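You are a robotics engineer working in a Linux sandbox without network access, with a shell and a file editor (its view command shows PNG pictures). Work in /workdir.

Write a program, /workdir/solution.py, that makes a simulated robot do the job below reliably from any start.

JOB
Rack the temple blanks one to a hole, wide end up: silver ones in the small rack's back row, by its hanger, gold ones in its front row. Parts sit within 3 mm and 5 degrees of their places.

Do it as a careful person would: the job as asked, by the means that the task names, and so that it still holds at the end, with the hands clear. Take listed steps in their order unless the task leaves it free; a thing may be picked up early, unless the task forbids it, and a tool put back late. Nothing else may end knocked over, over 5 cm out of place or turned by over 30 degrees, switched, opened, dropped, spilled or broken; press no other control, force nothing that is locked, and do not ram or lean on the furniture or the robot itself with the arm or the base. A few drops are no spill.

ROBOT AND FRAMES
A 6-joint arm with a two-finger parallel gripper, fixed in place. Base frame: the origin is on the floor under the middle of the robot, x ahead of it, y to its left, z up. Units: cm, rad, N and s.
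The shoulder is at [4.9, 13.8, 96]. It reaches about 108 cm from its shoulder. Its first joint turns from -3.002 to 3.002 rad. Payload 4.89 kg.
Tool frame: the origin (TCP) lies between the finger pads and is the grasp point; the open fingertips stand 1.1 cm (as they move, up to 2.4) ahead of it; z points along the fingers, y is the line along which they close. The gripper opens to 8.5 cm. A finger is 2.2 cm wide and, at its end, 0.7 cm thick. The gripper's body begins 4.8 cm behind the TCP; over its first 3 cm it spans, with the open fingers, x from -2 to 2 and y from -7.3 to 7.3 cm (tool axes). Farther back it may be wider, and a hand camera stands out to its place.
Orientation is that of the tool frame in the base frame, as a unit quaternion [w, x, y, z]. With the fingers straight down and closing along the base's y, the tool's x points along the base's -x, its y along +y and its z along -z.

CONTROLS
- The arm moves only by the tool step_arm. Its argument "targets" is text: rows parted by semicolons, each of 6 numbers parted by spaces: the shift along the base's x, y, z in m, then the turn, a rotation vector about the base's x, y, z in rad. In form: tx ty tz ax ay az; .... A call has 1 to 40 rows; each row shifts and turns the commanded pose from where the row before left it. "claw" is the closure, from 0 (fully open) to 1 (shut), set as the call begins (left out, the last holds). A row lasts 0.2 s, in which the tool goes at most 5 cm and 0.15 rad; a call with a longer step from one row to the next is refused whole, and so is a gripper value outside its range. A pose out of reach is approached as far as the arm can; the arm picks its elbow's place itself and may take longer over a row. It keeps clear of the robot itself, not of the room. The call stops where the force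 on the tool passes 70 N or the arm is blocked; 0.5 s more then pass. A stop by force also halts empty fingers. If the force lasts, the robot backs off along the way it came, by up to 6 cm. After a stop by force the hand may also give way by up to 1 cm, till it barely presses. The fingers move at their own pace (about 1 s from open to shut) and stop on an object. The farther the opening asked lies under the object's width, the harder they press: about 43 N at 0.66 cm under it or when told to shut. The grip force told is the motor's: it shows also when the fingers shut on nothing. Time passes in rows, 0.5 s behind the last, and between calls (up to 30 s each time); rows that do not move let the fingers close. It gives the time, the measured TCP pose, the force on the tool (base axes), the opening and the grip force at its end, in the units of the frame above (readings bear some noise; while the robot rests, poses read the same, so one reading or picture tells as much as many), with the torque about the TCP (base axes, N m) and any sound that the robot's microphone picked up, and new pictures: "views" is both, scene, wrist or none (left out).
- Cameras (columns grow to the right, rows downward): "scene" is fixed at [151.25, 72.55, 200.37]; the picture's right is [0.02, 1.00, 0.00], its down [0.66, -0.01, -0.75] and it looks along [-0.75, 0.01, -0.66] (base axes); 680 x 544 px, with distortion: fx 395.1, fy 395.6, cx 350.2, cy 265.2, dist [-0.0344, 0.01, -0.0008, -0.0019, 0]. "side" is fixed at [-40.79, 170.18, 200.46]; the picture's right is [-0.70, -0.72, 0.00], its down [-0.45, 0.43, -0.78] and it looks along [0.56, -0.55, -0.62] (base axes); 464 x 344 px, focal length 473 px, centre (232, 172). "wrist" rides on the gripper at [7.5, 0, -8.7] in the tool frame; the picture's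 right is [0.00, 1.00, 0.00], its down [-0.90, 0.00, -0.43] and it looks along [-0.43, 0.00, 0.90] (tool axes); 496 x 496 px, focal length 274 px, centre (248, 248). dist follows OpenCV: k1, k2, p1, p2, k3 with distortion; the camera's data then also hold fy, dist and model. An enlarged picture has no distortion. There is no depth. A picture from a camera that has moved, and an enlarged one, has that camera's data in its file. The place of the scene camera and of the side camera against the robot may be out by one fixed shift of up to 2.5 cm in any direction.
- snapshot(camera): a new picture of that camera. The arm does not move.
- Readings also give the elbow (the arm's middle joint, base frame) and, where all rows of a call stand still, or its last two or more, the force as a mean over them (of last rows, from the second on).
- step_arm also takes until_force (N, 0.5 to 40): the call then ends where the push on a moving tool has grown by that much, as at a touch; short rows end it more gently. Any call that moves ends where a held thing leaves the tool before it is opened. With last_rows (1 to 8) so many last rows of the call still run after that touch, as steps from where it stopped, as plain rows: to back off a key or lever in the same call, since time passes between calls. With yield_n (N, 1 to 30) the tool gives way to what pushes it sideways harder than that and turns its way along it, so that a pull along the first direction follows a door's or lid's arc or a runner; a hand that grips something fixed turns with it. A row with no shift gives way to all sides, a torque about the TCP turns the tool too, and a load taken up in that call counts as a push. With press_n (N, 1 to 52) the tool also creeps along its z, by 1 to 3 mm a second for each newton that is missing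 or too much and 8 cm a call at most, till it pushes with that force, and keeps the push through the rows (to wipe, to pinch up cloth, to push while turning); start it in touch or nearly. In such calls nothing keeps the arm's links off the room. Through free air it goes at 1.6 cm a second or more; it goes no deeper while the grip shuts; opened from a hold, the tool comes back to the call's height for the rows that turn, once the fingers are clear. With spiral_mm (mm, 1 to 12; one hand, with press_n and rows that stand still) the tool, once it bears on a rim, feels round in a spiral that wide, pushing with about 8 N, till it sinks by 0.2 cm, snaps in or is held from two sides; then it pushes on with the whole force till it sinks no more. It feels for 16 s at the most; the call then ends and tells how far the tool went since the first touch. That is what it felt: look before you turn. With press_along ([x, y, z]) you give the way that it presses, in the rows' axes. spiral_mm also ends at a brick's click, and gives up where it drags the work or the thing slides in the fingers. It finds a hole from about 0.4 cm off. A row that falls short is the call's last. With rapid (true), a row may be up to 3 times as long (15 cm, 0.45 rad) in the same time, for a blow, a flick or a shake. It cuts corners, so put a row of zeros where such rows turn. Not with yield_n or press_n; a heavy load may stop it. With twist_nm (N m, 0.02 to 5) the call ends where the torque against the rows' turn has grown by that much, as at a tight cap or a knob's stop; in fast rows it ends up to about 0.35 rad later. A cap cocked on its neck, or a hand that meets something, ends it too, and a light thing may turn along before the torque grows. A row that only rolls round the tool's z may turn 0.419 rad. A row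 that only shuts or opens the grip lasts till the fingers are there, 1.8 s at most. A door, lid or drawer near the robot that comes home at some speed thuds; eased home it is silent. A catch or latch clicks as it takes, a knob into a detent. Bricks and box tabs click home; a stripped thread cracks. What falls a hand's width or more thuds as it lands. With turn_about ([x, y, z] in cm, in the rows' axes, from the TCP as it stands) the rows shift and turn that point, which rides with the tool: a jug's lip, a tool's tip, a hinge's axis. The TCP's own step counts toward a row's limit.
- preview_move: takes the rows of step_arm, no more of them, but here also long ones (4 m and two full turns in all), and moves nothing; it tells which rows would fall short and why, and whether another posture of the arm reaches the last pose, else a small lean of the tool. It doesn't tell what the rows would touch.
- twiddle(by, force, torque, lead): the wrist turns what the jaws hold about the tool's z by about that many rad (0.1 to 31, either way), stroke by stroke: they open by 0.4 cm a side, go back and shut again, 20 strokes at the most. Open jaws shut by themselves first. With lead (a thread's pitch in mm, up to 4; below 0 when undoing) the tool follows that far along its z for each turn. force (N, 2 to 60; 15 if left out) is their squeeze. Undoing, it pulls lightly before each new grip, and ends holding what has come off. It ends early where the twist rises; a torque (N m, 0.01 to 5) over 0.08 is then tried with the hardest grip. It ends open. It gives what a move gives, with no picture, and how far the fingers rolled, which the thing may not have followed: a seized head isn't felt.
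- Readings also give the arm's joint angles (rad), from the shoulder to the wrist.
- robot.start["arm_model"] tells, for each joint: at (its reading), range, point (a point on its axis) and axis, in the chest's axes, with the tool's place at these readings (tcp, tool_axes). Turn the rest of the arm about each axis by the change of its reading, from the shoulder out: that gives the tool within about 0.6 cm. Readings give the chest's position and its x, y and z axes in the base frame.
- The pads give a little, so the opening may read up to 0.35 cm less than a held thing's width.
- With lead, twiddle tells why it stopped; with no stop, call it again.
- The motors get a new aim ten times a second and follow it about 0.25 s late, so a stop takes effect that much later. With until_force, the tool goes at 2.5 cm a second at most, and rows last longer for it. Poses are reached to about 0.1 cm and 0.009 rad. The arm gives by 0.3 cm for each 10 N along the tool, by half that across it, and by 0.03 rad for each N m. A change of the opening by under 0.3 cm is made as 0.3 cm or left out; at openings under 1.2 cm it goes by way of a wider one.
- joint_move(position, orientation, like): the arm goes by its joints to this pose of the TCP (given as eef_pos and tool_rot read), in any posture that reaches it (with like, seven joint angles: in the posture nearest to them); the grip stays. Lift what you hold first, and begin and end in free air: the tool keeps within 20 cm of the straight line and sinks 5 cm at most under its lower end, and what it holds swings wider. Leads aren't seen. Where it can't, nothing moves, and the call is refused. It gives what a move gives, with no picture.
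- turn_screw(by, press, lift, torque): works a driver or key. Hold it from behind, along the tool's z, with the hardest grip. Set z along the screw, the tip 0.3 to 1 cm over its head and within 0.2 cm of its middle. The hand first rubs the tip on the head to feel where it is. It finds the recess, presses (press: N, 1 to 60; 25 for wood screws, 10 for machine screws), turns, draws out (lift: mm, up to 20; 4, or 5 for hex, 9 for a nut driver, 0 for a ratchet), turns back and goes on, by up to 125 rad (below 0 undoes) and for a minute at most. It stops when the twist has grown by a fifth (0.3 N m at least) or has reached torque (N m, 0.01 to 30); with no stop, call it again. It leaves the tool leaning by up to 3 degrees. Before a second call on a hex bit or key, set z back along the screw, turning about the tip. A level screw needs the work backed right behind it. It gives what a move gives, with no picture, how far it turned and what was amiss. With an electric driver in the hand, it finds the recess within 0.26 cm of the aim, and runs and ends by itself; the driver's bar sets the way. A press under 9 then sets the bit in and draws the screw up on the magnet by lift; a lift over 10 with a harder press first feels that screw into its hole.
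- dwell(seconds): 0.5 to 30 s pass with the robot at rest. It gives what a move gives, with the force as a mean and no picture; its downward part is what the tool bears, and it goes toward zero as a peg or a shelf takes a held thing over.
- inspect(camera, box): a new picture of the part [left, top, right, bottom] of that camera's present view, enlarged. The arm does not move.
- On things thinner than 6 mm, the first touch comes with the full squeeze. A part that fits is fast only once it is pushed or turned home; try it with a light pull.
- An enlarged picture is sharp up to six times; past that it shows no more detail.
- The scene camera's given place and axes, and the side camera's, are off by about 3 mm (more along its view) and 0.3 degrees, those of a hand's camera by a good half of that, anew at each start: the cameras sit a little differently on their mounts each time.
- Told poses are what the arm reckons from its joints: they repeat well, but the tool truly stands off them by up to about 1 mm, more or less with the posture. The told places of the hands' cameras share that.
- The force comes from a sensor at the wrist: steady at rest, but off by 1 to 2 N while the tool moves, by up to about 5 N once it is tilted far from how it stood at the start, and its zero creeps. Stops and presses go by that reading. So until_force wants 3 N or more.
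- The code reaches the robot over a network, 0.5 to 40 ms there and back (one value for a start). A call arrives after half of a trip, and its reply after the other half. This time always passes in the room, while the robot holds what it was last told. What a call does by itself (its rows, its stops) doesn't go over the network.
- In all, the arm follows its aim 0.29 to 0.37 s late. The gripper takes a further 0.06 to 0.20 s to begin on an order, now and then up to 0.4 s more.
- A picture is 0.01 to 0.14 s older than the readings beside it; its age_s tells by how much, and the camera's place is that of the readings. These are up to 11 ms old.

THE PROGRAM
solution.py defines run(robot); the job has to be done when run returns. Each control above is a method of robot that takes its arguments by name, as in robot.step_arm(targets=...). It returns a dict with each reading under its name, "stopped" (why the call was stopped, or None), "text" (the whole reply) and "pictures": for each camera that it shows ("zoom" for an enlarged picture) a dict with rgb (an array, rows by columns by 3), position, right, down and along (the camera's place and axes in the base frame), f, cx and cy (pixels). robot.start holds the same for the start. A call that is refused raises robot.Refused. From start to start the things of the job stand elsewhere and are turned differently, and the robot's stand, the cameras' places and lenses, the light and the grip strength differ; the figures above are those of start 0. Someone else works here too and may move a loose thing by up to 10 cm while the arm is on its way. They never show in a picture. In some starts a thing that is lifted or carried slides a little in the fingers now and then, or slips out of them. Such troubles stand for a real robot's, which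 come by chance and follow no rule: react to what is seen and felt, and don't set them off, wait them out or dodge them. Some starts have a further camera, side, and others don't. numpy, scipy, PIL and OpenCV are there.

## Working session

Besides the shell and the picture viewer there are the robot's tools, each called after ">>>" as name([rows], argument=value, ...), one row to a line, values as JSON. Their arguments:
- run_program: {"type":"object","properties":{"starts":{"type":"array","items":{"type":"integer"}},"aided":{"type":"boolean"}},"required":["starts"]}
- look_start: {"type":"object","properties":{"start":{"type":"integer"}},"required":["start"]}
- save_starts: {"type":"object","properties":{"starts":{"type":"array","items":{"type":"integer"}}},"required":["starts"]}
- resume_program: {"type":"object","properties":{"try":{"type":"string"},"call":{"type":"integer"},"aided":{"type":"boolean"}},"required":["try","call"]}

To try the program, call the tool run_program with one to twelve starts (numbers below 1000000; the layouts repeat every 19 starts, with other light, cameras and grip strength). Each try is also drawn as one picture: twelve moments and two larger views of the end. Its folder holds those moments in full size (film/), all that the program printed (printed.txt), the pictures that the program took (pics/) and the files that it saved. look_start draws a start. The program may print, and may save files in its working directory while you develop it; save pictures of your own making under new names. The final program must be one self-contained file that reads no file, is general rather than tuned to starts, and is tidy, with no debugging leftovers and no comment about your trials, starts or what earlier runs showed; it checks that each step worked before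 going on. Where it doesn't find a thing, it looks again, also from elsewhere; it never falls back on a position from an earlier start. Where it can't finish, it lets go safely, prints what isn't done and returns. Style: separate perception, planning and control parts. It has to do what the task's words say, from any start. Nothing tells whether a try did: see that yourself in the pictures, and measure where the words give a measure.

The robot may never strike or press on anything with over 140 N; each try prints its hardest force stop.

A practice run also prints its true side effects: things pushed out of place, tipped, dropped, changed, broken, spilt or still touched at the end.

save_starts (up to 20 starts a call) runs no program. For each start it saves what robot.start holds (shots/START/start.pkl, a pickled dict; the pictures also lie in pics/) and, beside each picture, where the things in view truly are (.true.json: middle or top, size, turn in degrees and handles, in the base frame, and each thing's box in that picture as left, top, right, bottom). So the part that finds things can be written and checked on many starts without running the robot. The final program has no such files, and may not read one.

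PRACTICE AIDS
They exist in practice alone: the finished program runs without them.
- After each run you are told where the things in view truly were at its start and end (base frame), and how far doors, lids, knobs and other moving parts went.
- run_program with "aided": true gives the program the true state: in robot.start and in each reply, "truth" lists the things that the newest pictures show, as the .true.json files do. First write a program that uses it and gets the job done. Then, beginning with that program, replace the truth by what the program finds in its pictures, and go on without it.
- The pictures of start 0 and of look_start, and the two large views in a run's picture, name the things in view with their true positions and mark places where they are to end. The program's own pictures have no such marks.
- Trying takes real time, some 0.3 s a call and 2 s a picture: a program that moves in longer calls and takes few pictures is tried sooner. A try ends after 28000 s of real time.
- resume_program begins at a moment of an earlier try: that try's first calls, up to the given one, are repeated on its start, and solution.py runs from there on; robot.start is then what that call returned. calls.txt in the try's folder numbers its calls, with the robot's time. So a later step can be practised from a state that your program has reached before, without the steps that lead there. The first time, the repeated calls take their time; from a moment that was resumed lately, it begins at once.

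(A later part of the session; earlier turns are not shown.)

```bash
cd /workdir && cat src/c_see.py src/d_see.py
```

```text
def clear_of_fingers(view, points):
    """Whether the hand's camera shows the points, and beyond the fingertips."""
    return view.shows(points) & (view.slopes(points)[..., 1] < 0.07)


def spot_boards(view, bench):
    """Rough middles of the blue boards within the arm's reach, from a fixed camera."""
    grid = plane_grid(flat_pose([55, 0, bench + 1], 0), 55, 110, 2)
    reach = np.linalg.norm(grid[..., :2], axis=-1)
    blue = is_blue(view.colours(grid)) & view.shows(grid) & (reach > 40) & (reach < 110)
    density = cv2.GaussianBlur(blue.astype(np.float32), (0, 0), 8)
    spots = []
    while len(spots) < 2 and density.max() > 0.25:
        spots.append(grid.reshape(-1, 3)[density.argmax()])
        density[np.linalg.norm(grid - spots[-1], axis=-1) < 22] = 0
    return spots


def find_boards(view, centre, bench):
    """Poses of the boards that the hand's camera shows whole: x along the ribs."""
    grid = plane_grid(flat_pose([*centre[:2], bench + 1], 0), 55, 55, 4)
    seen = view.shows(grid)
    blue = (is_blue(view.colours(grid)) & seen).astype(np.uint8)
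    blue = cv2.morphologyEx(blue, cv2.MORPH_OPEN, np.ones((3, 3), np.uint8))
    blue = cv2.morphologyEx(blue, cv2.MORPH_CLOSE, np.ones((7, 7), np.uint8))
    boards = []
    for contour in cv2.findContours(blue, cv2.RETR_EXTERNAL, cv2.CHAIN_APPROX_SIMPLE)[0]:
        (u, v), (w, h), degrees = cv2.minAreaRect(contour)
        half = np.array([max(w, h), min(w, h)]) / 8
        if (np.abs(half - BOARD_HALF) < 1.3).all() and cv2.contourArea(contour) > 0.7 * w * h:
            middle = grid[0, 0] + [u / 4, v / 4, -1]
            boards.append(flat_pose(middle, np.radians(degrees + (90 if h > w else 0))))
    return boards


def blank_outline():
    """Points on the rim of a blank's upper face, and their outward directions; the ends last."""
    rim = [(s, side * SHAFT_WIDTH * 0.48, 0, side) for s in np.linspace(-4.8, 3, 14) for side in (-1, 1)]
    rim += [(s, side * HEAD_WIDTH * 0.49, 0, side) for s in np.linspace(3.9, 4.95, 4) for side in (-1, 1)]
    rim += [(-HALF_LENGTH, t, -1, 0) for t in np.linspace(-0.06, 0.06, 4)]
    rim += [(HALF_LENGTH, t, 1, 0) for t in np.linspace(-0.2, 0.2, 4)]
    rim = np.array(rim)
    return (np.column_stack([rim[:, :2], np.full(len(rim), 0.4 * THICKNESS)]),
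            np.column_stack([rim[:, 2:], np.zeros(len(rim))]))


RIM, RIM_OUTWARD = blank_outline()
SHAFT_SIDES, HEAD_SIDES, TIP_END, HEAD_END = slice(0, -16), slice(-16, -8), slice(-8, -4), slice(-4, None)


def thin_lines(view, area, half_x, half_y, usable):
    """Middles and directions of lines as wide as a shaft, the most distinct first."""
    per_cm = 10
    grid = plane_grid(area, half_x, half_y, per_cm)
    image = tones(view.colours(grid))
    mask = usable(view, grid).astype(np.float32)
    rows, columns = mask.shape
    side = int(np.hypot(rows, columns)) + 1
    best, best_angle = np.zeros_like(mask), np.zeros_like(mask)
    for degrees in range(0, 180, 3):
        matrix = cv2.getRotationMatrix2D((columns / 2, rows / 2), degrees, 1.0)
        matrix[:, 2] += ((side - columns) / 2, (side - rows) / 2)
        turned = cv2.blur(cv2.warpAffine(image, matrix, (side, side), borderMode=cv2.BORDER_REPLICATE), (7, 2))
        agreement = np.einsum("ijk,ijk->ij", turned - np.roll(turned, 6, 0), turned - np.roll(turned, -6, 0))
        ridge = np.tanh(np.sqrt(np.maximum(agreement, 0)) / 0.4) * cv2.warpAffine(mask, matrix, (side, side))
        score = cv2.warpAffine(cv2.blur(ridge, (10 * per_cm, 3)), matrix, (columns, rows),
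                               flags=cv2.WARP_INVERSE_MAP | cv2.INTER_LINEAR)
        best_angle[score > best] = np.radians(degrees)
        best = np.maximum(best, score)
    peaks = np.argwhere((best == maximum_filter(best, 9)) & (best > 0.15))
    peaks = sorted(map(tuple, peaks), key=lambda peak: -best[peak])
    return [Pose(grid[peak], area.R @ turn(UP * best_angle[peak])) for peak in peaks]


def match_blank(view, line):
    """The blank's pose near a line at which its outline has the most contrast."""
    trials = np.array(list(itertools.product(np.arange(-2.4, 2.41, 0.1), (-0.16, -0.08, 0, 0.08, 0.16))))
    shifts = np.column_stack([trials, np.zeros(len(trials))])
    best_score, best_pose = -1.0, line
    for angle in np.radians([-2, -1, 0, 1, 2, 178, 179, 180, 181, 182]):
        pose = Pose(line.p, line.R @ turn(UP * angle))
        inside, outside = (tones(view.colours(pose.outer(shifts[:, None] + RIM + k * RIM_OUTWARD)))
                           for k in (-0.12, 0.12))
        contrast = np.linalg.norm(inside - outside, axis=-1)
        score = np.sqrt(np.minimum(contrast, 0.6)).mean(1)
        if score.max() > best_score:
            best_score, best_pose = score.max(), Pose(pose.outer(shifts[score.argmax()]), pose.R)
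    return best_pose


def fit_blank(views, pose, height_spread, pitch_spread=1e-3):
    """A lying blank's pose fitted to its edges, or None where the edges aren't a blank's."""
    def outline(x):
        guess = flat_pose(x[:3], x[3], x[4])
        return guess.outer(RIM), RIM_OUTWARD @ guess.R.T

    start = [*pose.p, azimuth(pose.R[:, 0]), np.arcsin(pose.R[2, 0])]
    x, on_edge = fit_outline(views, outline, start, np.array([1, 1, height_spread, 0.1, pitch_spread]),
                             (0.2, 0.16, 0.14))
    shaft, head, tip, top = (on_edge[-1, part].mean() for part in (SHAFT_SIDES, HEAD_SIDES, TIP_END, HEAD_END))
    return flat_pose(x[:3], x[3], x[4]) if shaft > 0.6 and head >= 0.5 and max(tip, top) >= 0.5 else None


def metal_of(view, pose):
    """'gold' or 'silver' by the colour of the shaft; None for any other colour."""
    shaft = np.array([[[s, 0, THICKNESS / 2] for s in np.linspace(-4.6, 3, 30)]])
    rgb = view.colours(pose.outer(shaft))[0]
    _, yellow, green = np.median(tones(rgb), axis=0)
    if yellow > 0.24 and 0 < green < 1.3 * yellow:
        return "gold"
    if abs(yellow) <= 0.24 and abs(green) < 0.1 and np.percentile(rgb, 75) > 70:
        return "silver"
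    return None


def find_blanks(view, area, half_x, half_y, usable=clear_of_fingers):
    """The blanks that lie in an area, each taken to be at the area's height."""
    blanks = []
    for line in thin_lines(view, area, half_x, half_y, usable)[:60]:
        near = [blank.pose.inner(line.p) for blank in blanks]
        if any(abs(s) < 7 and abs(t) < 0.6 for s, t, _ in near) or not metal_of(view, line):
            continue
        pose = fit_blank([view], match_blank(view, line), 0.15)
        colour = pose and metal_of(view, pose)
        if colour and all(np.linalg.norm(pose.p - blank.pose.p) > 0.5 for blank in blanks):
            blanks.append(Blank(pose, colour))
    return blanks


def hole_map(view, plane, half_x, half_y, per_cm):
    """How much each point of a plane looks like the middle of a hole in a dark plate."""
    grid = plane_grid(plane, half_x, half_y, per_cm)
    rgb = view.colours(grid)
    plate = cv2.medianBlur(rgb.astype(np.uint8), 2 * int(1.1 * per_cm) + 1).astype(np.float32)
    ratio = np.log((cv2.GaussianBlur(rgb, (0, 0), 0.7) + 8) / (plate + 8))
    unlike = np.minimum(np.linalg.norm(ratio, axis=2) / 0.35, 1)
    radius = np.hypot(*np.mgrid[-per_cm:per_cm + 1, -per_cm:per_cm + 1]) / per_cm
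    inner, middle, outer = (np.clip((HOLE_RADIUS + k - radius) * per_cm + 0.5, 0, 1) for k in (-0.2, 0, 0.2))
    kernel = (middle - inner) / (middle - inner).sum() - (outer - middle) / (outer - middle).sum()
    return grid, cv2.filter2D(unlike, -1, kernel.astype(np.float32)) * view.shows(grid)


def match_holes(view, guess, reach, yaws, per_cm):
    """The rack's pose, within `reach` of the guess, at which most holes are seen."""
    grid, response = hole_map(view, guess, reach + 7, reach + 7, per_cm)
    response = cv2.blur(np.maximum(response, 0), (3, 3))
    margin, n = 7 * per_cm, len(response) - 14 * per_cm
    places = grid[margin:margin + n, margin:margin + n]
    preference = 1 + 0.03 * (np.linalg.norm(places - guess.p, axis=-1) < 0.6)
    best_score, best_pose = 0.0, guess
    for yaw in yaws:
        corners = np.round(HOLES.reshape(-1, 3) @ turn(UP * yaw).T * per_cm).astype(int) + margin
        score = sum(response[v:v + n, u:u + n] for u, v, _ in corners) * preference
        if score.max() > best_score:
            best_score, best_pose = score.max(), Pose(places.reshape(-1, 3)[score.argmax()], guess.R @ turn(UP * yaw))
    return best_pose


def fit_rack(view, rack):
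    """The rack's pose fitted to the holes of its top plate, or None if too few are seen."""
    per_cm, window = 25, 9
    for _ in range(3):
        grid, response = hole_map(view, rack, 7, 5, per_cm)
        holes, seen = [], []
        for hole in HOLES.reshape(-1, 3):
            u, v = np.round((hole[:2] + (7, 5)) * per_cm).astype(int) - window
            patch = response[v:v + 2 * window + 1, u:u + 2 * window + 1]
            j, k = np.unravel_index(patch.argmax(), patch.shape)
            if 0 < j < 2 * window and 0 < k < 2 * window and patch[j, k] > 0.25:
                fraction = [0.5 * (c - a) / (2 * b - a - c + 1e-9)
                            for a, b, c in (patch[j, k - 1:k + 2], patch[j - 1:j + 2, k])]
                holes.append(hole)
                seen.append(grid[v + j, u + k] + rack.R[:, :2] @ fraction / per_cm)
        if len(holes) < 12:
            return None
        slopes, distance = view.slopes(np.array(seen)), np.linalg.norm(rack.p - view.camera.p)

        def errors(x):
            return (view.slopes(flat_pose(x[:3], x[3]).outer(holes)) - slopes).ravel() * distance / 0.02

        result = least_squares(errors, [*rack.p, azimuth(rack.R[:, 0])], loss="cauchy")
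        rack = flat_pose(result.x[:3], result.x[3])
    return rack if (np.hypot(*result.fun.reshape(-1, 2).T) < 3).sum() >= 12 else None


def hanger_contrast(view, rack):
    """How much darker than their sides the braces and the rod are, for this pose of the rack."""
    contrast = []
    for start, end in (BRACES[1:3], BRACES[2:4], (BRACES[2], BRACES[2] + 8 * UP)):
        points = rack.outer(np.linspace(start, end, 12))
        aside = 0.8 * unit(np.cross(points[-1] - points[0], points - view.camera.p))
        left, middle, right = np.log(view.colours(np.array([points - aside, points, points + aside])) + 8).mean(-1)
        contrast.append(np.clip(np.minimum(left, right) - middle, 0, 0.5) * view.shows(points))
    return np.mean(contrast)


def find_rack(view, centre, bench, reach):
    """The rack, turned any way, within `reach` of a point; its hanger tells back from front."""
    guess = flat_pose([*centre[:2], bench + PLATE_HEIGHT], 0)
    rough = match_holes(view, guess, reach, np.radians(np.arange(0, 360, 3)), 8)
    other = match_holes(view, Pose(rough.p, rough.R @ turn(UP * np.pi)), 2, [0.0], 8)
    rough = max((rough, other), key=lambda rack: hanger_contrast(view, rack))
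    return fit_rack(view, rough) if hanger_contrast(view, rough) > 0.15 else None


def refind_rack(view, rack):
    """The rack at or near the place where it last stood."""
    return fit_rack(view, match_holes(view, rack, 12, np.radians([0, -2, 2, -4, 4]), 10))


def fit_held(view, tool, grip):
    return grip
```

```bash
cd /workdir && cat src/e_plan.py
```

```text
# ======================================================================================
# Planning
# ======================================================================================

JOINTS = [0, 1, 3, 4, 5, 6]     # the arm's six joints among the seven readings
NARROW, RELEASE = 1.5, 1.35     # openings: to pass between blanks, to let go in the rack
ABOVE = 4.0                     # from where a lying blank is looked at and approached
HOVER = 1.8                     # of a carried blank's tip over the rack's plate
ROOM = 1.5                      # clearance kept on the way


class Arm:
    """The arm's kinematics, in the posture (elbow up, wrist unflipped) that it starts in."""

    def __init__(self, start):
        model = start["arm_model"]
        chest = Pose(np.array(start["chest position"]), np.array(start["chest axes"]).T)
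        self.rest = np.array(model["at"])[JOINTS]
        self.points = chest.outer(np.array(model["point"])[JOINTS])
        self.axes = unit(np.array(model["axis"])[JOINTS]) @ chest.R.T
        self.skews = np.cross(np.eye(3), self.axes[:, None])
        self.rest_tool = chest @ Pose(np.array(model["tcp"]), np.array(model["tool_axes"]).T)
        self.low, self.high = np.array(model["range"])[JOINTS].T + [[0.05], [-0.05]]
        self.low[2] = 0.33                      # not quite stretched
        self.low[4], self.high[4] = 0.35, 2.8   # away from the wrist's singular postures

    def chain(self, q):
        """The tool's pose, and a point on each joint's axis with its direction."""
        angles = (q - self.rest)[:, None, None]
        turns = np.eye(3) + np.sin(angles) * self.skews + (1 - np.cos(angles)) * self.skews @ self.skews
        R, p, points, axes = np.eye(3), np.zeros(3), [], []
        for point, axis, rotation in zip(self.points, self.axes, turns):
            points.append(R @ point + p)
            axes.append(R @ axis)
            R = R @ rotation
            p = points[-1] - R @ point
        return Pose(p, R) @ self.rest_tool, np.array(points), np.array(axes)

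    def converge(self, pose, q):
        for _ in range(30):
            tool, points, axes = self.chain(q)
            error = np.concatenate([pose.p - tool.p, 30 * turn_between(tool.R, pose.R)])
            if np.linalg.norm(error) < 0.02:
                return q
            jacobian = np.vstack([np.cross(axes, tool.p - points).T, 30 * axes.T])
            step = jacobian.T @ np.linalg.solve(jacobian @ jacobian.T + 0.3 * np.eye(6), error)
            q = q + step * min(1.0, 0.4 / np.abs(step).max())
            q[2] = max(q[2], 0.2)
        return None

    def solve(self, pose, near=None):
        """Joint angles for a pose, continuing from `near` if given; None if out of reach."""
        if near is None:
            seed = self.rest + np.eye(6)[0] * (azimuth(pose.p) - azimuth(self.rest_tool.p))
            seeds = [np.append(seed[:5], roll) for roll in np.arange(-2, 2) * np.pi / 2]
            q = self.converge(pose, max(seeds, key=lambda s: np.sum(self.chain(s)[0].R * pose.R)))
            if q is not None:
                q[5] = (q[5] + np.pi) % (2 * np.pi) - np.pi
        else:
            q = self.converge(pose, near)
        return q if q is not None and (q >= self.low).all() and (q <= self.high).all() else None

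    def link_beads(self, q):
        _, points, axes = self.chain(q)
        elbow, first, second, third = points[2:]
        across, down = unit(second - first), unit(third - second - axes[5] * ((third - second) @ axes[5]))
        crossing = third - axes[5] * ((third - second) @ axes[5])
        return np.vstack([beads(elbow, first, 4.4), beads(first - 2.5 * across, second, 4.4),
                          beads(second - 2.5 * down, crossing, 4.4),
                          beads(crossing - 2.5 * axes[5], crossing + 14.5 * axes[5], 4.3)])


def beads(start, end, radius):
    """A capsule as a row of spheres: x, y, z and radius."""
    count = int(np.linalg.norm(np.subtract(end, start)) / (0.6 * radius)) + 2
    return np.column_stack([np.linspace(start, end, count), np.full(count, radius)])


def placed(pose, spheres):
    return np.column_stack([pose.outer(spheres[:, :3]), spheres[:, 3]])


def hand_beads(opening):
    """Spheres in the tool frame: those of the fingertips, and those of the rest of the hand."""
    h, back = opening / 2, (TIPS_SHUT - TIPS_OPEN) * (opening / FULL_OPENING) ** 2
    knuckle = 5.6 + 0.25 * h
    tips = [beads([x, h + 0.35, -1.0 - back], [x, h + 0.35, 2.04 - back], 0.35) for x in (-0.75, 0, 0.75)]
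    tips.append(beads([0, h + 0.75, -1.5 - back], [0, h + 0.75, 1.1 - back], 0.7))
    links = [beads([0, h + 1.0, -1.2 - back], [0, h + 2.55, -2.65 - back], 0.85),
             beads([0, h + 2.55, -2.9 - back], [0, knuckle - 0.3, -6.5], 1.1),
             beads([0, knuckle - 0.3, -6.5], [0, 3, -8.35], 1.1)]
    links += [beads([x, h + 0.7, -2.3 - back], [x, 1.3, -7.5], 1.0) for x in (-1, 1)]
    body = [beads([8.2, 0, -10.3], [8.2, 0, -10.3], 2.2), beads([4, 0, -12], [8, 0, -11], 1.2),
            beads([-4, 0, -9.6], [-4, 0, -10.4], 2.6)]
    mirror = np.array([1, -1, 1, 1])
    return np.vstack(tips + [b * mirror for b in tips]), np.vstack(links + [b * mirror for b in links] + body)


def box_gap(spheres, pose, low, high):
    local = pose.inner(spheres[:, :3])
    beyond = np.maximum(np.array(low) - local, local - np.array(high))
    distance = np.linalg.norm(np.maximum(beyond, 0), axis=1) + np.minimum(beyond.max(1), 0)
    return (distance - spheres[:, 3]).min()


def rod_gap(spheres, starts, ends, radius):
    offsets, spans = spheres[:, None, :3] - starts, ends - starts
    t = np.clip((offsets * spans).sum(-1) / (spans * spans).sum(-1), 0, 1)
    return (np.linalg.norm(offsets - t[..., None] * spans, axis=-1) - spheres[:, 3:]).min() - radius


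class Cell:
    """What is known of the workplace."""

    def __init__(self):
        self.bench = BENCH_GUESS
        self.rack = None
        self.boards = []
        self.lying = []                         # blanks still to be racked
        self.lanes = []                         # poses in which a blank rests on a board's ribs
        self.filled = set()                     # (row, place) of the racked blanks

    def hole(self, slot):
        return self.rack.outer(HOLES[slot])

    def rack_gap(self, spheres):
        if self.rack is None:
            return (spheres[:, 2] - spheres[:, 3]).min() - (self.bench + PLATE_HEIGHT + HANGER[:, 2].max())
        hanger, braces = self.rack.outer(HANGER), self.rack.outer(BRACES)
        return min(box_gap(spheres, self.rack, [-7.5, -4.7, -PLATE_HEIGHT], [7.5, 4.7, 0.2]),
                   box_gap(spheres, self.rack, [-7.6, -6.2, -PLATE_HEIGHT], [7.6, 7.4, 1.2 - PLATE_HEIGHT]),
                   rod_gap(spheres, hanger[:-1], hanger[1:], 0.38), rod_gap(spheres, braces[:-1], braces[1:], 0.25))

    def low_gap(self, spheres):
        """To the bench, the boards with the blanks on them, and the racked blanks."""
        gaps = [(spheres[:, 2] - spheres[:, 3]).min() - self.bench]
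        gaps += [box_gap(spheres, board, [*-BOARD_HALF, 0], [*BOARD_HALF, RIB_HEIGHT + THICKNESS])
                 for board in self.boards]
        if self.filled:
            feet = np.array([self.hole(slot) for slot in self.filled])
            gaps.append(rod_gap(spheres, feet, feet + UP * (2 * HALF_LENGTH - HOLE_DEPTH - 0.4), 0.5))
        return min(gaps)


def grip_pose(lean, along, depth):
    """A blank's pose in the tool frame, its tip on the camera's side and `lean` ahead.

    The tool's axis meets it at `along`, `depth` behind the fingertips.
    """
    c, s = np.cos(lean), np.sin(lean)
    axes = axes_from(np.array([-c, 0, -s]), np.array([s, 0, -c]))
    return Pose(np.array([0, 0, TIPS_SHUT - depth]) - along * axes[:, 0], axes)


def rolled(pose, angle):
    return Pose(pose.p, pose.R @ turn([angle, 0.0, 0.0]))


def head_grip(lean):
    return grip_pose(lean, 4.7, 0.72 - 0.5 * np.sin(lean))


def looking(place, target, forward):
    """The tool's pose that puts its camera at `place`, with the fingers towards `forward`."""
    along = unit(target - place)
    down = unit(forward - along * (forward @ along))
    axes = axes_from(np.cross(down, along), along) @ CAMERA_AXES.T
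    return Pose(place - axes @ CAMERA_PLACE, axes)


class Planner:
    def __init__(self, arm, cell):
        self.arm, self.cell = arm, cell

    def gap(self, pose, q, shape):
        """The clearance of the whole arm; `shape` holds the spheres that ride with the tool."""
        spheres = np.vstack([placed(pose, shape), self.arm.link_beads(q)])
        return min(self.cell.rack_gap(spheres), self.cell.low_gap(spheres))

    @staticmethod
    def shape(opening, grip=None):
        held = [] if grip is None else [placed(grip, beads([-4.8, 0, 0], [4.8, 0, 0], 0.4))]
        return np.vstack([*hand_beads(opening), *held])

    def work_margin(self, poses, opening):
        """How well the arm fits at poses in which the fingertips are at work; below 0 it doesn't."""
        tips, rest = hand_beads(opening)
        q, margin = None, np.inf
        for pose in poses:
            q = self.arm.solve(pose, q)
            if q is None:
                return -np.inf
            links = self.arm.link_beads(q)
            margin = min(margin, self.cell.rack_gap(placed(pose, tips)) - 0.2,
                         self.cell.rack_gap(placed(pose, rest)) - 0.6, self.cell.low_gap(placed(pose, rest)) - 0.3,
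                         self.cell.rack_gap(links) - 1.2, self.cell.low_gap(links) - 1.2)
        return margin

    def leg(self, start, end, shape, need):
        """Poses from one set of joint angles to another with the TCP on a line; None if not clear."""
        a, b = self.arm.chain(start)[0], self.arm.chain(end)[0]
        count = int(max(np.linalg.norm(b.p - a.p) / 2.0, np.abs(end - start).max() / 0.1)) + 1
        poses = []
        for t in np.arange(1, count + 1) / count:
            guide = start + t * (end - start)
            pose = Pose(a.p + t * (b.p - a.p), self.arm.chain(guide)[0].R)
            q = self.arm.solve(pose, guide)
            if q is None or self.gap(pose, q, shape) < need:
                return None
            poses.append(pose)
        return poses

    def route(self, q, goal, opening, grip=None):
        """The shortest clear way to a pose, as legs of poses, with up to two stops between."""
        shape, here, end = self.shape(opening, grip), self.arm.chain(q)[0], self.arm.solve(goal)
        if end is None:
            return None
        need = min(ROOM, self.gap(here, q, shape) - 0.1, self.gap(goal, end, shape) - 0.1)
        retreats = [(0, 4), (4, 1), (4, 7), (9, 3), (9, 12), (15, 7), (15, 20), (24, 14), (24, 28)]

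        def stops(pose, joints):
            poses = [pose.moved(UP * up - level(pose.p) * back) for back, up in retreats]
            options = [(pose, joints)] + [(p, self.arm.solve(p, joints)) for p in poses]
            return [(p.p, j) for p, j in options if j is not None and (j is joints or self.gap(p, j, shape) >= need)]

        first, last, legs = stops(here, q), stops(goal, end), {}

        def length(pair):
            corners = [here.p, first[pair[0]][0], last[pair[1]][0], goal.p]
            return np.linalg.norm(np.diff(corners, axis=0), axis=1).sum() + 3 * np.count_nonzero(pair)

        for i, j in sorted(itertools.product(range(len(first)), range(len(last))), key=length):
            joints = [q] + [first[i][1]] * (i > 0) + [last[j][1]] * (j > 0) + [end]
            way = []
            for a, b in zip(joints, joints[1:]):
                key = (a.tobytes(), b.tobytes())
                if key not in legs:
                    legs[key] = self.leg(a, b, shape, need)
                if legs[key] is None:
                    break
                way.append(legs[key])
            else:
                return way[:-1] + [way[-1][:-1] + [goal]]
        return None

    def viewpoint(self, target, forward, heights):
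        """A pose that shows a point from above and in front, ahead of the fingers."""
        shape = self.shape(FULL_OPENING)
        for slant, height in itertools.product((0.3, 0.45, 0.6, 0.8, 1.0, 1.3), heights):
            place = target + height * (UP - slant * forward)
            pose = looking(place, place + turn(np.cross(forward, UP) * 0.2) @ (target - place), forward)
            q = self.arm.solve(pose)
            if q is not None and self.gap(pose, q, shape) > ROOM:
                return pose
        return None

    def seat(self, slot, swing):
        """A blank's pose in a hole, its flat turned by `swing` from the rack's front."""
        forward = self.cell.rack.R @ np.array([np.sin(swing), np.cos(swing), 0.0])
        return Pose(self.cell.hole(slot) + UP * (HALF_LENGTH - HOLE_DEPTH), axes_from(UP, -forward))

    def insertion(self, slot, grip):
        """The swing and the standoff with which a blank so held can go into a hole, or None.

        The hand comes slantwise from the row's empty end, so that its fingers end short of the
        neighbour.
        """
        swings = (50, 46, 42) if slot[0] == ROW_OF["silver"] else (55, 50, 46, 60, 42)
        for swing in np.radians(swings):
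            seat = self.seat(slot, swing)
            low, back = seat @ grip.inverse(), seat.R[:, 2]
            high = low.moved(UP * (HOLE_DEPTH + HOVER))
            if self.work_margin([high, low.moved(UP * 3.5), low, low.moved(back * 2.5)], RELEASE) < 0:
                continue
            for standoff in (6.0, 3.0, 0.0):
                hover = high.moved(back * standoff)
                q = self.arm.solve(hover)
                if q is not None and self.gap(hover, q, self.shape(HEAD_WIDTH, grip)) > 0.7:
                    return swing, standoff
        return None

    def can_pick(self, pose, grip):
        tool = pose @ grip.inverse()
        return self.work_margin([tool.moved(UP * ABOVE), tool], NARROW) >= 0

    def direct_grip(self, pose, slot):
        """A grip on the wide end that both takes the blank from the ribs and racks it, or None."""
        for lean in np.radians((25, 28, 22, 31, 19, 35)):
            if self.can_pick(pose, head_grip(lean)) and self.insertion(slot, head_grip(lean)):
                return head_grip(lean)
        return None

    def staging(self, blank, slot, depth):
        """A grip on the shaft, and where on a board to lay the blank for a direct grip; or None."""
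        others = [other.pose.outer(np.linspace([-5, 0, 0], [5, 0, 0], 11))
                  for other in self.cell.lying if other is not blank]
        lanes = [lane for lane in self.cell.lanes
                 if not any((np.abs(lane.inner(points)[:, :2]) < (8, 2.3)).all(1).any() for points in others)]
        places = []
        for lane in sorted(lanes, key=lambda lane: np.linalg.norm(lane.p - blank.pose.p)):
            between = Pose(lane.outer([BETWEEN_RIBS, 0, 0]), lane.R)
            for degrees in (0, 180, 173, 187, 168, 192):
                places.append(between @ flat_pose(np.zeros(3), np.radians(degrees)) @ flat_pose([-BETWEEN_RIBS, 0, 0], 0))
        usable = {}
        for roll, lean, flip in itertools.product(np.radians((0, 12, -12, 24, -24)),
                                                  np.radians((0, -10, 10, -20, 20, -30, 30, -40)), (0.0, np.pi)):
            grip = grip_pose(lean, 0.0, depth) @ flat_pose(np.zeros(3), flip)
            if not self.can_pick(rolled(blank.pose, roll), grip):
                continue
            for index, place in enumerate(places):
                if usable.get(index, True) and self.can_pick(place, grip):
                    if index not in usable:
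                        usable[index] = self.direct_grip(place, slot) is not None
                    if usable[index]:
                        return grip, roll, place
        return None
```

```bash
cd /workdir && cat src/f_ctl.py src/g_job.py src/z_dev.py
```

```text
# ======================================================================================
# Control
# ======================================================================================

class Setback(Exception):
    """A step didn't work; the job goes on after a new look."""


class Hand:
    """The robot's controls, in terms of poses."""

    def __init__(self, robot):
        self.robot, self.reading = robot, robot.start
        self.offset = np.zeros(3)
        self.opening = robot.start["width"]

    @property
    def pose(self):
        w, x, y, z = self.reading["tool_rot"]
        return Pose(np.array(self.reading["eef_pos"]), Rotation.from_quat([x, y, z, w]).as_matrix())

    @property
    def joints(self):
        return np.array(self.reading["joint angles"])[JOINTS]

    @property
    def width(self):
        return self.reading["width"]

    def holds(self):
        return self.opening == 0 and self.width > 0.2

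    def run_rows(self, rows, **options):
        text = ";".join(" ".join(f"{value:.6f}" for value in row) for row in rows)
        self.reading = self.robot.step_arm(targets=text, **options)
        return not self.reading["stopped"]

    def follow(self, legs, step=4.5, **options):
        """Go through the poses of each leg, pausing at its end. False if the arm was stopped."""
        course = []
        for leg in legs:
            corners = [course[-1] if course else self.pose] + leg
            spans = [(b.p - a.p, turn_between(a.R, b.R)) for a, b in zip(corners, corners[1:])]
            ends = np.cumsum([0] + [max(np.linalg.norm(d) / step, np.linalg.norm(r) / 0.135, 1e-6) for d, r in spans])
            for at in np.linspace(0, ends[-1], int(ends[-1]) + 2)[1:]:
                k = min(np.searchsorted(ends, at), len(spans)) - 1
                t = (at - ends[k]) / (ends[k + 1] - ends[k])
                course.append(Pose(corners[k].p + t * spans[k][0], turn(t * spans[k][1]) @ corners[k].R))
            course.append(course[-1])
        for first in range(0, len(course), 39):
            poses = [self.pose] + course[first:first + 39]
            rows = [[*(b.p - a.p) / 100, *turn_between(a.R, b.R)] for a, b in zip(poses, poses[1:])]
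            if not self.run_rows(rows, **options):
                return False
        return True

    def line(self, goal, step=2.0, **options):
        return self.follow([[goal]], step, **options)

    def feel(self, goal, force=4.0, step=0.4):
        """Go straight towards a pose until something is touched. True if nothing was."""
        for _ in range(4):
            before = self.pose.p
            if self.line(goal, step, until_force=force):
                return True
            if np.linalg.norm(self.pose.p - before) < 0.25 or (self.opening == 0 and not self.holds()):
                break
        return False

    def settle(self, goal, points, tolerance):
        """Correct the pose until the tool's `points` are level-wise within the tolerance."""
        for _ in range(6):
            if np.linalg.norm((self.pose.outer(points) - goal.outer(points))[:, :2], axis=1).max() <= tolerance:
                return
            self.line(goal)

    def open_to(self, opening):
        self.opening = opening
        self.run_rows([np.zeros(6)], claw=1 - opening / FULL_OPENING)

    def look(self):
        return View(self.robot.snapshot(camera="wrist")["pictures"]["wrist"], self.offset)

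    def zoom(self, view, points):
        """An enlarged picture of the part of the present view that holds the points."""
        uv = view.project(points)
        side = int(np.clip(np.ptp(uv, axis=0).max(), view.size.min() / 6, view.size.min()))
        left, top = np.clip((uv.min(0) + uv.max(0) - side) / 2, 0, view.size - side).astype(int).tolist()
        reply = self.robot.inspect(camera="wrist", box=[left, top, left + side, top + side])
        return View(reply["pictures"]["zoom"], self.offset)


def corners(pose, half_x, half_y):
    return pose.outer([[x, y, 0] for x in (-half_x, half_x) for y in (-half_y, half_y)])


# ======================================================================================
# The job
# ======================================================================================

class Job:
    def __init__(self, robot):
        self.robot, self.hand, self.cell = robot, Hand(robot), Cell()
        self.planner = Planner(Arm(robot.start), self.cell)
        self.grip = None                        # of the blank in the hand

    def travel(self, goal):
        way = goal and self.planner.route(self.hand.joints, goal, self.hand.width, self.grip)
        if not way:
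            raise Setback("there is no clear way for the arm")
        if not self.hand.follow(way) or np.linalg.norm(self.hand.pose.p - goal.p) > 1.0:
            raise Setback("the arm was stopped on its way")

    # ---- looking ----

    def first_targets(self):
        """Where to look for the rack: by the boards in the fixed cameras, then all over."""
        seen = [spot_boards(View(picture), self.cell.bench)
                for name, picture in self.robot.start["pictures"].items() if name != "wrist"]
        pairs = [np.mean(spots, 0) for spots in seen if len(spots) == 2 and np.linalg.norm(spots[0] - spots[1]) < 65]
        sweep = [75 * heading(angle) + UP * self.cell.bench for angle in np.radians((0, 40, -40, 80, -80))]
        return pairs + [spot for spots in seen for spot in spots] + sweep

    def locate_rack(self):
        hand, cell = self.hand, self.cell
        for target in self.first_targets():
            pose = self.planner.viewpoint(target, level(target), (44, 48))
            if pose is None:
                continue
            self.travel(pose)
            view = hand.look()
            rack = find_rack(view, target, cell.bench, 30)
            offset = rack and camera_offset(view, hand.pose, hand.width)
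            if offset is not None:
                hand.offset = offset
                rack = find_rack(hand.zoom(view, corners(rack, 10, 10)), rack.p, cell.bench, 3)
                if rack:
                    cell.rack, cell.bench = rack, rack.p[2] - PLATE_HEIGHT
                    return spot_boards(view, cell.bench)
        raise Setback("the rack was not found")

    def scan_board(self, spot):
        hand, cell = self.hand, self.cell
        self.travel(self.planner.viewpoint(spot, cell.rack.R[:, 1], (28, 34, 42)))
        view = hand.look()
        for board in find_boards(view, spot, cell.bench):
            if np.linalg.norm(board.p - spot) < 15:
                cell.boards.append(board)
                area = board.moved(UP * (RIB_HEIGHT + THICKNESS / 2))
                blanks = find_blanks(hand.zoom(view, corners(area, 12.5, 7)), area, 12.5, 7.5)
                cell.lying += blanks
                cell.lanes += [blank.pose for blank in blanks]

    def survey(self):
        spots = self.locate_rack()
        self.hand.open_to(NARROW)
        for spot in spots:
            self.scan_board(spot)

    # ---- handling ----

    def pick(self, blank, grip, roll=0.0):
        hand = self.hand
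        self.travel((rolled(blank.pose, roll) @ grip.inverse()).moved(UP * ABOVE))
        view = hand.look()
        pose = fit_blank([view], match_blank(view, blank.pose), 0.15)
        if pose is None or metal_of(view, pose) != blank.colour:
            raise Setback("a blank is not where it was")
        goal = rolled(pose, roll) @ grip.inverse()
        if not hand.feel(goal, step=0.5):
            hand.line(hand.pose.moved(UP * ABOVE))
            raise Setback("the fingers met something")
        hand.settle(goal, [[0, 0, TIPS_SHUT]], 0.2)
        hand.open_to(0)
        self.cell.lying.remove(blank)
        self.grip = centred(hand.pose.inverse() @ rolled(pose, roll))
        hand.line(hand.pose.moved(UP * ABOVE))
        if not hand.holds():
            raise Setback("a blank was not gripped")

    def lay(self, place, colour):
        hand = self.hand
        goal = place @ self.grip.inverse()
        self.travel(goal.moved(UP * ABOVE))
        hand.feel(goal.moved(UP * 0.05), step=0.5)
        blank = Blank(flat_pose((hand.pose @ self.grip).p, azimuth(place.R[:, 0])), colour)
        hand.open_to(NARROW)
        self.grip = None
        self.cell.lying.append(blank)
        hand.line(hand.pose.moved(UP * ABOVE))
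        return blank

    def insert(self, slot):
        hand, cell = self.hand, self.cell
        plan = self.planner.insertion(slot, self.grip) or (np.radians(46), 6.0)
        swing, standoff = plan
        seat = self.planner.seat(slot, swing)
        back = seat.R[:, 2]
        self.travel((seat @ self.grip.inverse()).moved(UP * (HOLE_DEPTH + HOVER) + back * standoff))
        view = hand.look()
        rack = refind_rack(view, cell.rack)
        if rack is None:
            raise Setback("the rack is not where it was")
        cell.rack = rack
        self.grip = fit_held(view, hand.pose, self.grip)
        goal = self.planner.seat(slot, swing) @ self.grip.inverse()
        ends = self.grip.outer([[-HALF_LENGTH, 0, 0], [HALF_LENGTH, 0, 0]])
        over = goal.moved(UP * (HOLE_DEPTH + 0.7))
        hand.line(over)
        hand.settle(over, ends, 0.1)
        hand.feel(goal.moved(UP * -0.4))
        hand.open_to(RELEASE)
        self.grip = None
        cell.filled.add(slot)
        hand.line(hand.pose.moved(back * 4 + UP), step=1.0)
        hand.open_to(NARROW)
        hand.look()

    def rack_one(self, colour, slot):
        planner = self.planner
        blanks = sorted((b for b in self.cell.lying if b.colour == colour), key=lambda b: np.linalg.norm(b.pose.p))
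        for blank in blanks:
            grip = planner.direct_grip(blank.pose, slot)
            if grip:
                break
        else:
            for blank in blanks:
                plan = planner.staging(blank, slot, 0.6)
                if plan:
                    break
            else:
                raise Setback("no blank can be reached")
            grip, roll, place = plan
            self.pick(blank, grip, roll)
            blank = self.lay(place, colour)
            grip = planner.direct_grip(place, slot)
        self.pick(blank, grip)
        self.insert(slot)

    def do(self):
        self.survey()
        for colour, row in ROW_OF.items():
            for place in reversed(range(HOLES.shape[1])):
                self.rack_one(colour, (row, place))


def centred(grip):
    """The pads press a blank into the plane midway between them."""
    along = unit(grip.R[:, 0] * [1, 0, 1])
    face = unit(np.cross(along, [0, np.sign(grip.R[1, 1]), 0]))
    return Pose(grip.p * [1, 0, 1], axes_from(along, face))


def run(robot):
    Job(robot).do()


# ---- development hooks ----
import json as _json, time as _time, traceback as _tb, sys as _sys
np.set_printoptions(precision=2, suppress=True, linewidth=220)
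_LOG = []


class _Spy:
    def __init__(self, robot):
        self._r, self.start, self.Refused, self.n = robot, robot.start, robot.Refused, 0
        self.last = None

    def __getattr__(self, name):
        fn = getattr(self._r, name)

        def call(**kw):
            r = fn(**kw)
            self.n += 1
            f, who = _sys._getframe(1), []
            while f and len(who) < 8:
                who.append(f.f_code.co_name); f = f.f_back
            who = [w for w in who if w not in ('run_rows', 'follow', 'line', 'do', 'run', '_run')][:3]
            job = _JOB[0] if _JOB else None
            e = dict(n=self.n, call=name, who=who, kw={k: v for k, v in kw.items() if k != 'targets'},
                     **{k: r.get(k) for k in ('time', 'eef_pos', 'tool_rot', 'contact_force', 'width', 'gripper_force', 'joint angles', 'stopped', 'truth')})
            if name == 'step_arm': e['text'] = r['text'][:600]
            if job:
                e['offset'] = job.hand.offset.tolist()
                if job.grip is not None: e['grip'] = [job.grip.p.tolist(), job.grip.R.tolist()]
                if job.cell.rack is not None: e['rack'] = [job.cell.rack.p.tolist(), job.cell.rack.R.tolist()]
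                e['filled'] = sorted(job.cell.filled)
            _LOG.append(e)
            return r
        return call


_JOB = []
_init = Job.__init__


def _spy_init(self, robot):
    _init(self, robot); _JOB.append(self)


Job.__init__ = _spy_init
_run = run


def run(robot):
    t0 = _time.time()
    spy = _Spy(robot)
    try:
        _run(spy)
    except Exception:
        print(_tb.format_exc()[-700:])
    finally:
        _json.dump(dict(start={k: robot.start.get(k) for k in ('truth', 'arm_model', 'chest position', 'chest axes')}, log=_LOG), open('log.json', 'w'))
        print('calls', spy.n, 'sim', _LOG[-1]['time'] if _LOG else None, 'real', round(_time.time() - t0))
```

```bash
cd /workdir && cat src/x_rel.py; for f in lg.py dv.py hov.py t_held.py t_col.py slip.py rel.py t_see.py; do echo "## $f"; cat $f; done
```

```text
def _pick(self, blank, grip, roll=0.0):
    hand = self.hand
    self.travel((rolled(blank.pose, roll) @ grip.inverse()).moved(UP * ABOVE))
    view = hand.look()
    pose = fit_blank([view], match_blank(view, blank.pose), 0.15)
    if pose is None:
        raise Setback("a blank is not where it was")
    goal = rolled(pose, roll) @ grip.inverse()
    if not hand.feel(goal, step=0.5):
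        hand.line(hand.pose.moved(UP * ABOVE))
        raise Setback("the fingers met something")
    hand.settle(goal, [[0, 0, TIPS_SHUT]], 0.2)
    hand.open_to(0)
    self.cell.lying.remove(blank)
    self.grip = centred(hand.pose.inverse() @ rolled(pose, roll))
    hand.line(hand.pose.moved(UP * ABOVE))
    if not hand.holds():
        raise Setback("a blank was not gripped")


def _insert(self, slot):
    hand, cell = self.hand, self.cell
    k = (len(cell.filled) + _SHIFT[0]) % 4
    plan = self.planner.insertion(slot, self.grip) or (np.radians(46), 6.0)
    swing, standoff = plan
    seat = self.planner.seat(slot, swing)
    back = seat.R[:, 2]
    self.travel((seat @ self.grip.inverse()).moved(UP * (HOLE_DEPTH + HOVER) + back * standoff))
    view = hand.look()
    rack = refind_rack(view, cell.rack)
    if rack is None:
        raise Setback("the rack is not where it was")
    cell.rack = rack
    goal = self.planner.seat(slot, swing) @ self.grip.inverse()
    ends = self.grip.outer([[-HALF_LENGTH, 0, 0], [HALF_LENGTH, 0, 0]])
    over = goal.moved(UP * (HOLE_DEPTH + 0.7))
    hand.line(over)
    hand.settle(over, ends, 0.1)
    seat = self.planner.seat(slot, swing)
    theta = np.radians((2.5, 3, 3.5, 4)[k]); sign = 1 if slot[0] == 4 else -1
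    side = seat.R[:, 1] * sign
    R = turn(np.cross(UP, side) * theta) @ seat.R
    final = Pose(seat.p + side * 0.23, R) @ self.grip.inverse()
    hand.follow([[goal.moved(UP * 3.5), final.moved(UP * 0.5), final.moved(UP * -0.6)]], 0.4, until_force=3)
    _LOG[-1]['k'] = k
    hand.open_to(1.35)
    _LOG[-1]['done'] = k
    self.grip = None
    cell.filled.add(slot)
    hand.line(hand.pose.moved(back * 4 + UP), step=1.0)
    hand.look()


_SHIFT = [0]
_survey = Job.survey
def _sv(self):
    _SHIFT[0] = int(self.robot.start["pictures"]["scene"]["position"][0] * 100) % 7
    _survey(self)
Job.pick, Job.insert, Job.survey = _pick, _insert, _sv


def _do(self):
    self.survey()
    for colour, row in ROW_OF.items():
        for place in reversed(range(HOLES.shape[1])):
            try:
                self.rack_one(colour, (row, place))
            except Setback as e:
                print(e); self.grip = None; self.hand.open_to(NARROW)
Job.do = _do
## lg.py
import sys,json,glob,os
from main import *
from dev import load
np.set_printoptions(precision=2,suppress=True,linewidth=220)
def L(run):
    d=glob.glob(f'runs/{run}*')[0] if '_' not in run else f'runs/{run}'
    f=glob.glob(d+'/**/log.json',recursive=True)[0]
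    return d,json.load(open(f))
def tool(e):
    w,x,y,z=e['tool_rot']; return Pose(np.array(e['eef_pos']),Rotation.from_quat([x,y,z,w]).as_matrix())
def blanks(e): return [t for t in e.get('truth') or [] if 'temple blank' in t['name']]
def show(run,a=0,b=9999):
    d,J=L(run)
    for e in J['log']:
        if not a<=e['n']<=b: continue
        s=f"{e['n']} {e['call'][:4]} {'/'.join(e['who'][:2])}"
        if e['eef_pos']:
            s+=f" t{e['time']} {np.array(e['eef_pos'])} F{e['contact_force']} w{e['width']} {(e['stopped'] or '')[:60]}"
            if 'grip' in e and blanks(e):
                T=tool(e); c=T.outer(e['grip'][0]); t=min(blanks(e),key=lambda t:np.linalg.norm(t['centre']-c))
                G=T.R@np.array(e['grip'][1])
                s+=f" held {G.T@(t['centre']-c)} tilt {t['tilt']}/{np.degrees(np.arccos(abs(G[2,0]))):.0f}"
        print(s)
if __name__=='__main__': show(sys.argv[1],*map(int,sys.argv[2:]))
## dv.py
from lg import *
from PIL import Image
def pics(run):
    "call number -> View of the program's pictures"
    d,J=L(run); log=J['log']
    files=sorted(f for f in glob.glob(d+'/pics/*.json') if '/000_' not in f and 'true' not in f)
    calls=[e for e in log if e['call'] in ('snapshot','inspect')]
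    return {e['n']:f[:-5] for e,f in zip(calls,files)},log
def view(P,log,n): return View(load(P[n]),np.array(log[-1]['offset']))
def last_pose(log,n):
    return next(tool(e) for e in log[n-1::-1] if e['eef_pos'])
def save(ims,cols,name='tmp.png'):
    ims=[np.asarray(i).clip(0,255).astype(np.uint8) for i in ims]; h=max(i.shape[0] for i in ims); w=max(i.shape[1] for i in ims)
    o=np.zeros((h*((len(ims)+cols-1)//cols),w*cols,3),np.uint8)
    for k,i in enumerate(ims): o[k//cols*h:k//cols*h+i.shape[0],k%cols*w:k%cols*w+i.shape[1]]=i
    Image.fromarray(o).save(name)
## hov.py
from dv import *
def hovers(pattern):
    for p in sorted(glob.glob(f'runs/{pattern}')):
        run=os.path.basename(p); P,log=pics(run)
        for n in P:
            e=log[n-1]
            if e['who'][0]=='look' and 'insert' in e['who'][1] and 'grip' in e and e['call']=='snapshot':
                yield run,n,view(P,log,n),last_pose(log,n),Pose(np.array(e['grip'][0]),np.array(e['grip'][1])),log
## t_held.py
from hov import *
def steps(v,G,s):
    line=np.array([[[x,y,0.0] for x in s] for y in (-0.08,0,0.08)])
    c=np.log(v.colours(G.outer(line)).mean(0)+20)
    return np.linalg.norm(gaussian_filter1d(c,0.05/abs(s[1]-s[0]),axis=0,order=1),axis=1)/abs(s[1]-s[0])
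def first(s,g,th):
    pk=np.flatnonzero((g[1:-1]>th)&(g[1:-1]>=g[:-2])&(g[1:-1]>=g[2:]))
    return (s[pk[0]+1],g[pk[0]+1],g[:max(pk[0]-8,1)].max()) if len(pk) else (np.nan,0,0)
last=None
for run,n,v,T,g,log in hovers(sys.argv[1]):
    G=T@g
    s=np.arange(0,-8,-0.02); a=first(s,steps(v,G,s),1.6)
    s=np.arange(4.3,6.5,0.02); gg=steps(v,G,s); b=s[gg.argmax()]
    if run!=last: print('\n'+run[2:3],run[-2:],end=': ')
    last=run
    print(f'{a[0]+5.2:+.2f}/{b-5.2:+.2f}({a[1]:.0f},{a[2]:.1f})',end=' ')
## t_col.py
from dv import *
import pickle
D=[]
for p in sorted(glob.glob('runs/00[78]*')):
    run=os.path.basename(p); P,log=pics(run)
    for n in P:
        e=log[n-1]
        if not (('pick' in e['who'][1] and n%2) or e['who'][:2]==['zoom','scan_board']): continue
        v=view(P,log,n)
        for t in blanks(e):
            if t['tilt']<85: continue
            for sg in (0,):
                pose=flat_pose(t['centre'],np.radians(t['yaw']+90))
                if not clear_of_fingers(v,pose.outer([[-5,0,0],[5,0,0]])).all(): continue
                pose=fit_blank([v],match_blank(v,pose),0.15)
                if pose is None: continue
                pts=np.array([[[s,y,0.15] for s in np.linspace(-4.6,4.8,40)] for y in (-0.1,0,0.1)])
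                D.append((run,n,t['name'][0],v.colours(pose.outer(pts)).reshape(-1,3)))
pickle.dump(D,open('col.pkl','wb')); print(len(D))
## slip.py
from lg import *
for p in sorted(sum([glob.glob(f'runs/{r}*') for r in sys.argv[1:]],[])):
    run=os.path.basename(p); d,J=L(run); log=J['log']; prev=None; n=0
    for i,e in enumerate(log):
        if 'grip' not in e or not e['eef_pos']: 
            if 'grip' not in e: prev=None
            continue
        if e['who'][0]=='open_to' or not blanks(e): continue
        T=tool(e); c=T.outer(e['grip'][0]); t=min(blanks(e),key=lambda t:np.linalg.norm(t['centre']-c))
        G=T.R@np.array(e['grip'][1]); o=G.T@(t['centre']-c); dt=t['tilt']-np.degrees(np.arccos(abs(G[2,0])))
        n+=prev is None
        ref=np.zeros(3) if prev is None else prev
        unseen=np.linalg.norm(o)>6 and e['width']>0.3
        if not unseen and (np.linalg.norm(o-ref)>0.3 or e['width']<0.3):
            print(run[2:3],run[-2:],e['n'],'/'.join(e['who'][:2]),'w',e['width'],'off',o.round(1),'dtilt %.0f'%dt,(e['stopped'] or '')[:90], t['centre'] if e['width']<0.3 else '')
        if not unseen: prev=o
        elif prev is None: prev=np.zeros(3)
    print(run,'holds',n)
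## rel.py
from lg import *
import collections
rows=collections.defaultdict(list)
for p in sorted(glob.glob(f'runs/{sys.argv[1]}*')):
    run=os.path.basename(p); d,J=L(run); log=J['log']
    for i,e in enumerate(log):
        if 'k' in e:
            T=tool(e); G=T@Pose(np.array(e['grip'][0]),np.array(e['grip'][1])); rack=Pose(np.array(e['rack'][0]),np.array(e['rack'][1]))
            H=rack.outer(HOLES.reshape(-1,3)); h=H[np.linalg.norm(H-G.p,axis=1).argmin()]
            j=next(j for j in range(i,len(log)) if 'done' in log[j])
            def st(x):
                B=[t for t in blanks(x) if np.linalg.norm(t['centre']-h)<1]
                return (B[0]['tilt'],G.R.T@(B[0]['centre']-h)) if B else None
            S=[st(x) for x in log[i:j+1]]
            fin=next((s for s in map(st,log[j+1:j+30]) if s),None)
            t=f'{S[0][0]}({S[0][1][2]:+.2f}/{S[0][1][1]:+.2f})' if S[0] else '?'
            rows[e['k']].append(f"{t}:"+(f"{fin[0]}({fin[1][2]:+.2f}/{fin[1][1]:+.2f})" if fin else '?'))
            if len(sys.argv)>2 and len(rows[e['k']])<3: print(e['k'],[(x['width'],x['gripper_force'],x['contact_force'][2],x['time']) for x in log[i-1:j+1]])
for k in sorted(rows): print(k,' '.join(rows[k]))
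## t_see.py
import sys,glob,pickle,json,time,ast,re
exec(open('src/a_head.py').read()+open('src/b_see.py').read()+open('src/c_see.py').read())
from dev import load
np.set_printoptions(precision=3,suppress=True,linewidth=200)
def tool_of(c):
    C=np.stack([c['right'],c['down'],c['along']],1); R=C@np.array([[0,1,0],[-0.9029,0,-0.4298],[-0.4298,0,0.9029]])
    return Pose(c['position']-R@[7.5,0,-8.85],R)
def truth(s):
    T={}
    for cam in ('scene','side','wrist'):
        t=json.load(open(f'shots/{s}/pics/000_{cam}.true.json'))
        t=t if isinstance(t,list) else t.get('things',t)
        for x in t:
            if 'centre' in x: T[(x['name'],tuple(x['centre']))]=x
    return list(T.values())
def cmp(bl,T):
    E=[]
    for b in bl:
        t=min((x for x in T if 'temple blank' in x['name']),key=lambda x:np.linalg.norm(x['centre']-b.pose.p))
        dy=(np.degrees(azimuth(b.pose.R[:,0]))-t['yaw']-90+180)%360-180
        E.append([*(b.pose.R.T@(b.pose.p-t['centre'])),dy,b.colour in t['name']])
    return np.array(E)
if __name__=='__main__':
  for s in range(19):
    st=pickle.load(open(f'shots/{s}/start.pkl','rb')); T=truth(s)
    B=np.array([x['centre'] for x in T if 'temple blank' in x['name']])
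    print(s,len(B),B.mean(0),[np.round(spot_boards(View(st['pictures'][k]),76)).tolist() for k in ('scene','side')])
  for s in (1,2,9,13,15,17):
    T=truth(s); W=sorted(glob.glob(f'runs/006_start{s}/pics/*wrist.png'))[1:]; Zs=sorted(glob.glob(f'runs/006_start{s}/pics/*zoom.png'))[-2:]
    c=load(W[0]); off=camera_offset(View(c),tool_of(c),8.52); v=View(c,off)
    cen=v.at_height(v.camera.p+v.camera.R[:,2],77)
    t=time.time(); rack=find_rack(v,cen,76,30); t1=time.time()-t
    print(s,'off',off,'rack',rack and (rack.p,np.degrees(azimuth(rack.R[:,0])),rack.p+0.7*rack.R[:,1]),[x['centre'] for x in T if 'small' in x['name']],round(t1,1))
    bs=find_boards(v,cen,76); print([(b.p,np.degrees(azimuth(b.R[:,0]))) for b in bs])
    for b in bs:
        for nm,p in [('over',W[0])]+[('near',w) for w in W[1:]]+[('zoom',w) for w in Zs]:
            vv=View(load(p),off)
            if not vv.shows(b.p): continue
            t=time.time(); bl=find_blanks(vv,b.moved(UP*2.1),13,8,lambda v,p:v.shows(p)); E=cmp(bl,T)
            print('  ',nm,len(bl),*((E.mean(0),E.std(0)) if len(E) else ()),round(time.time()-t,1))
```

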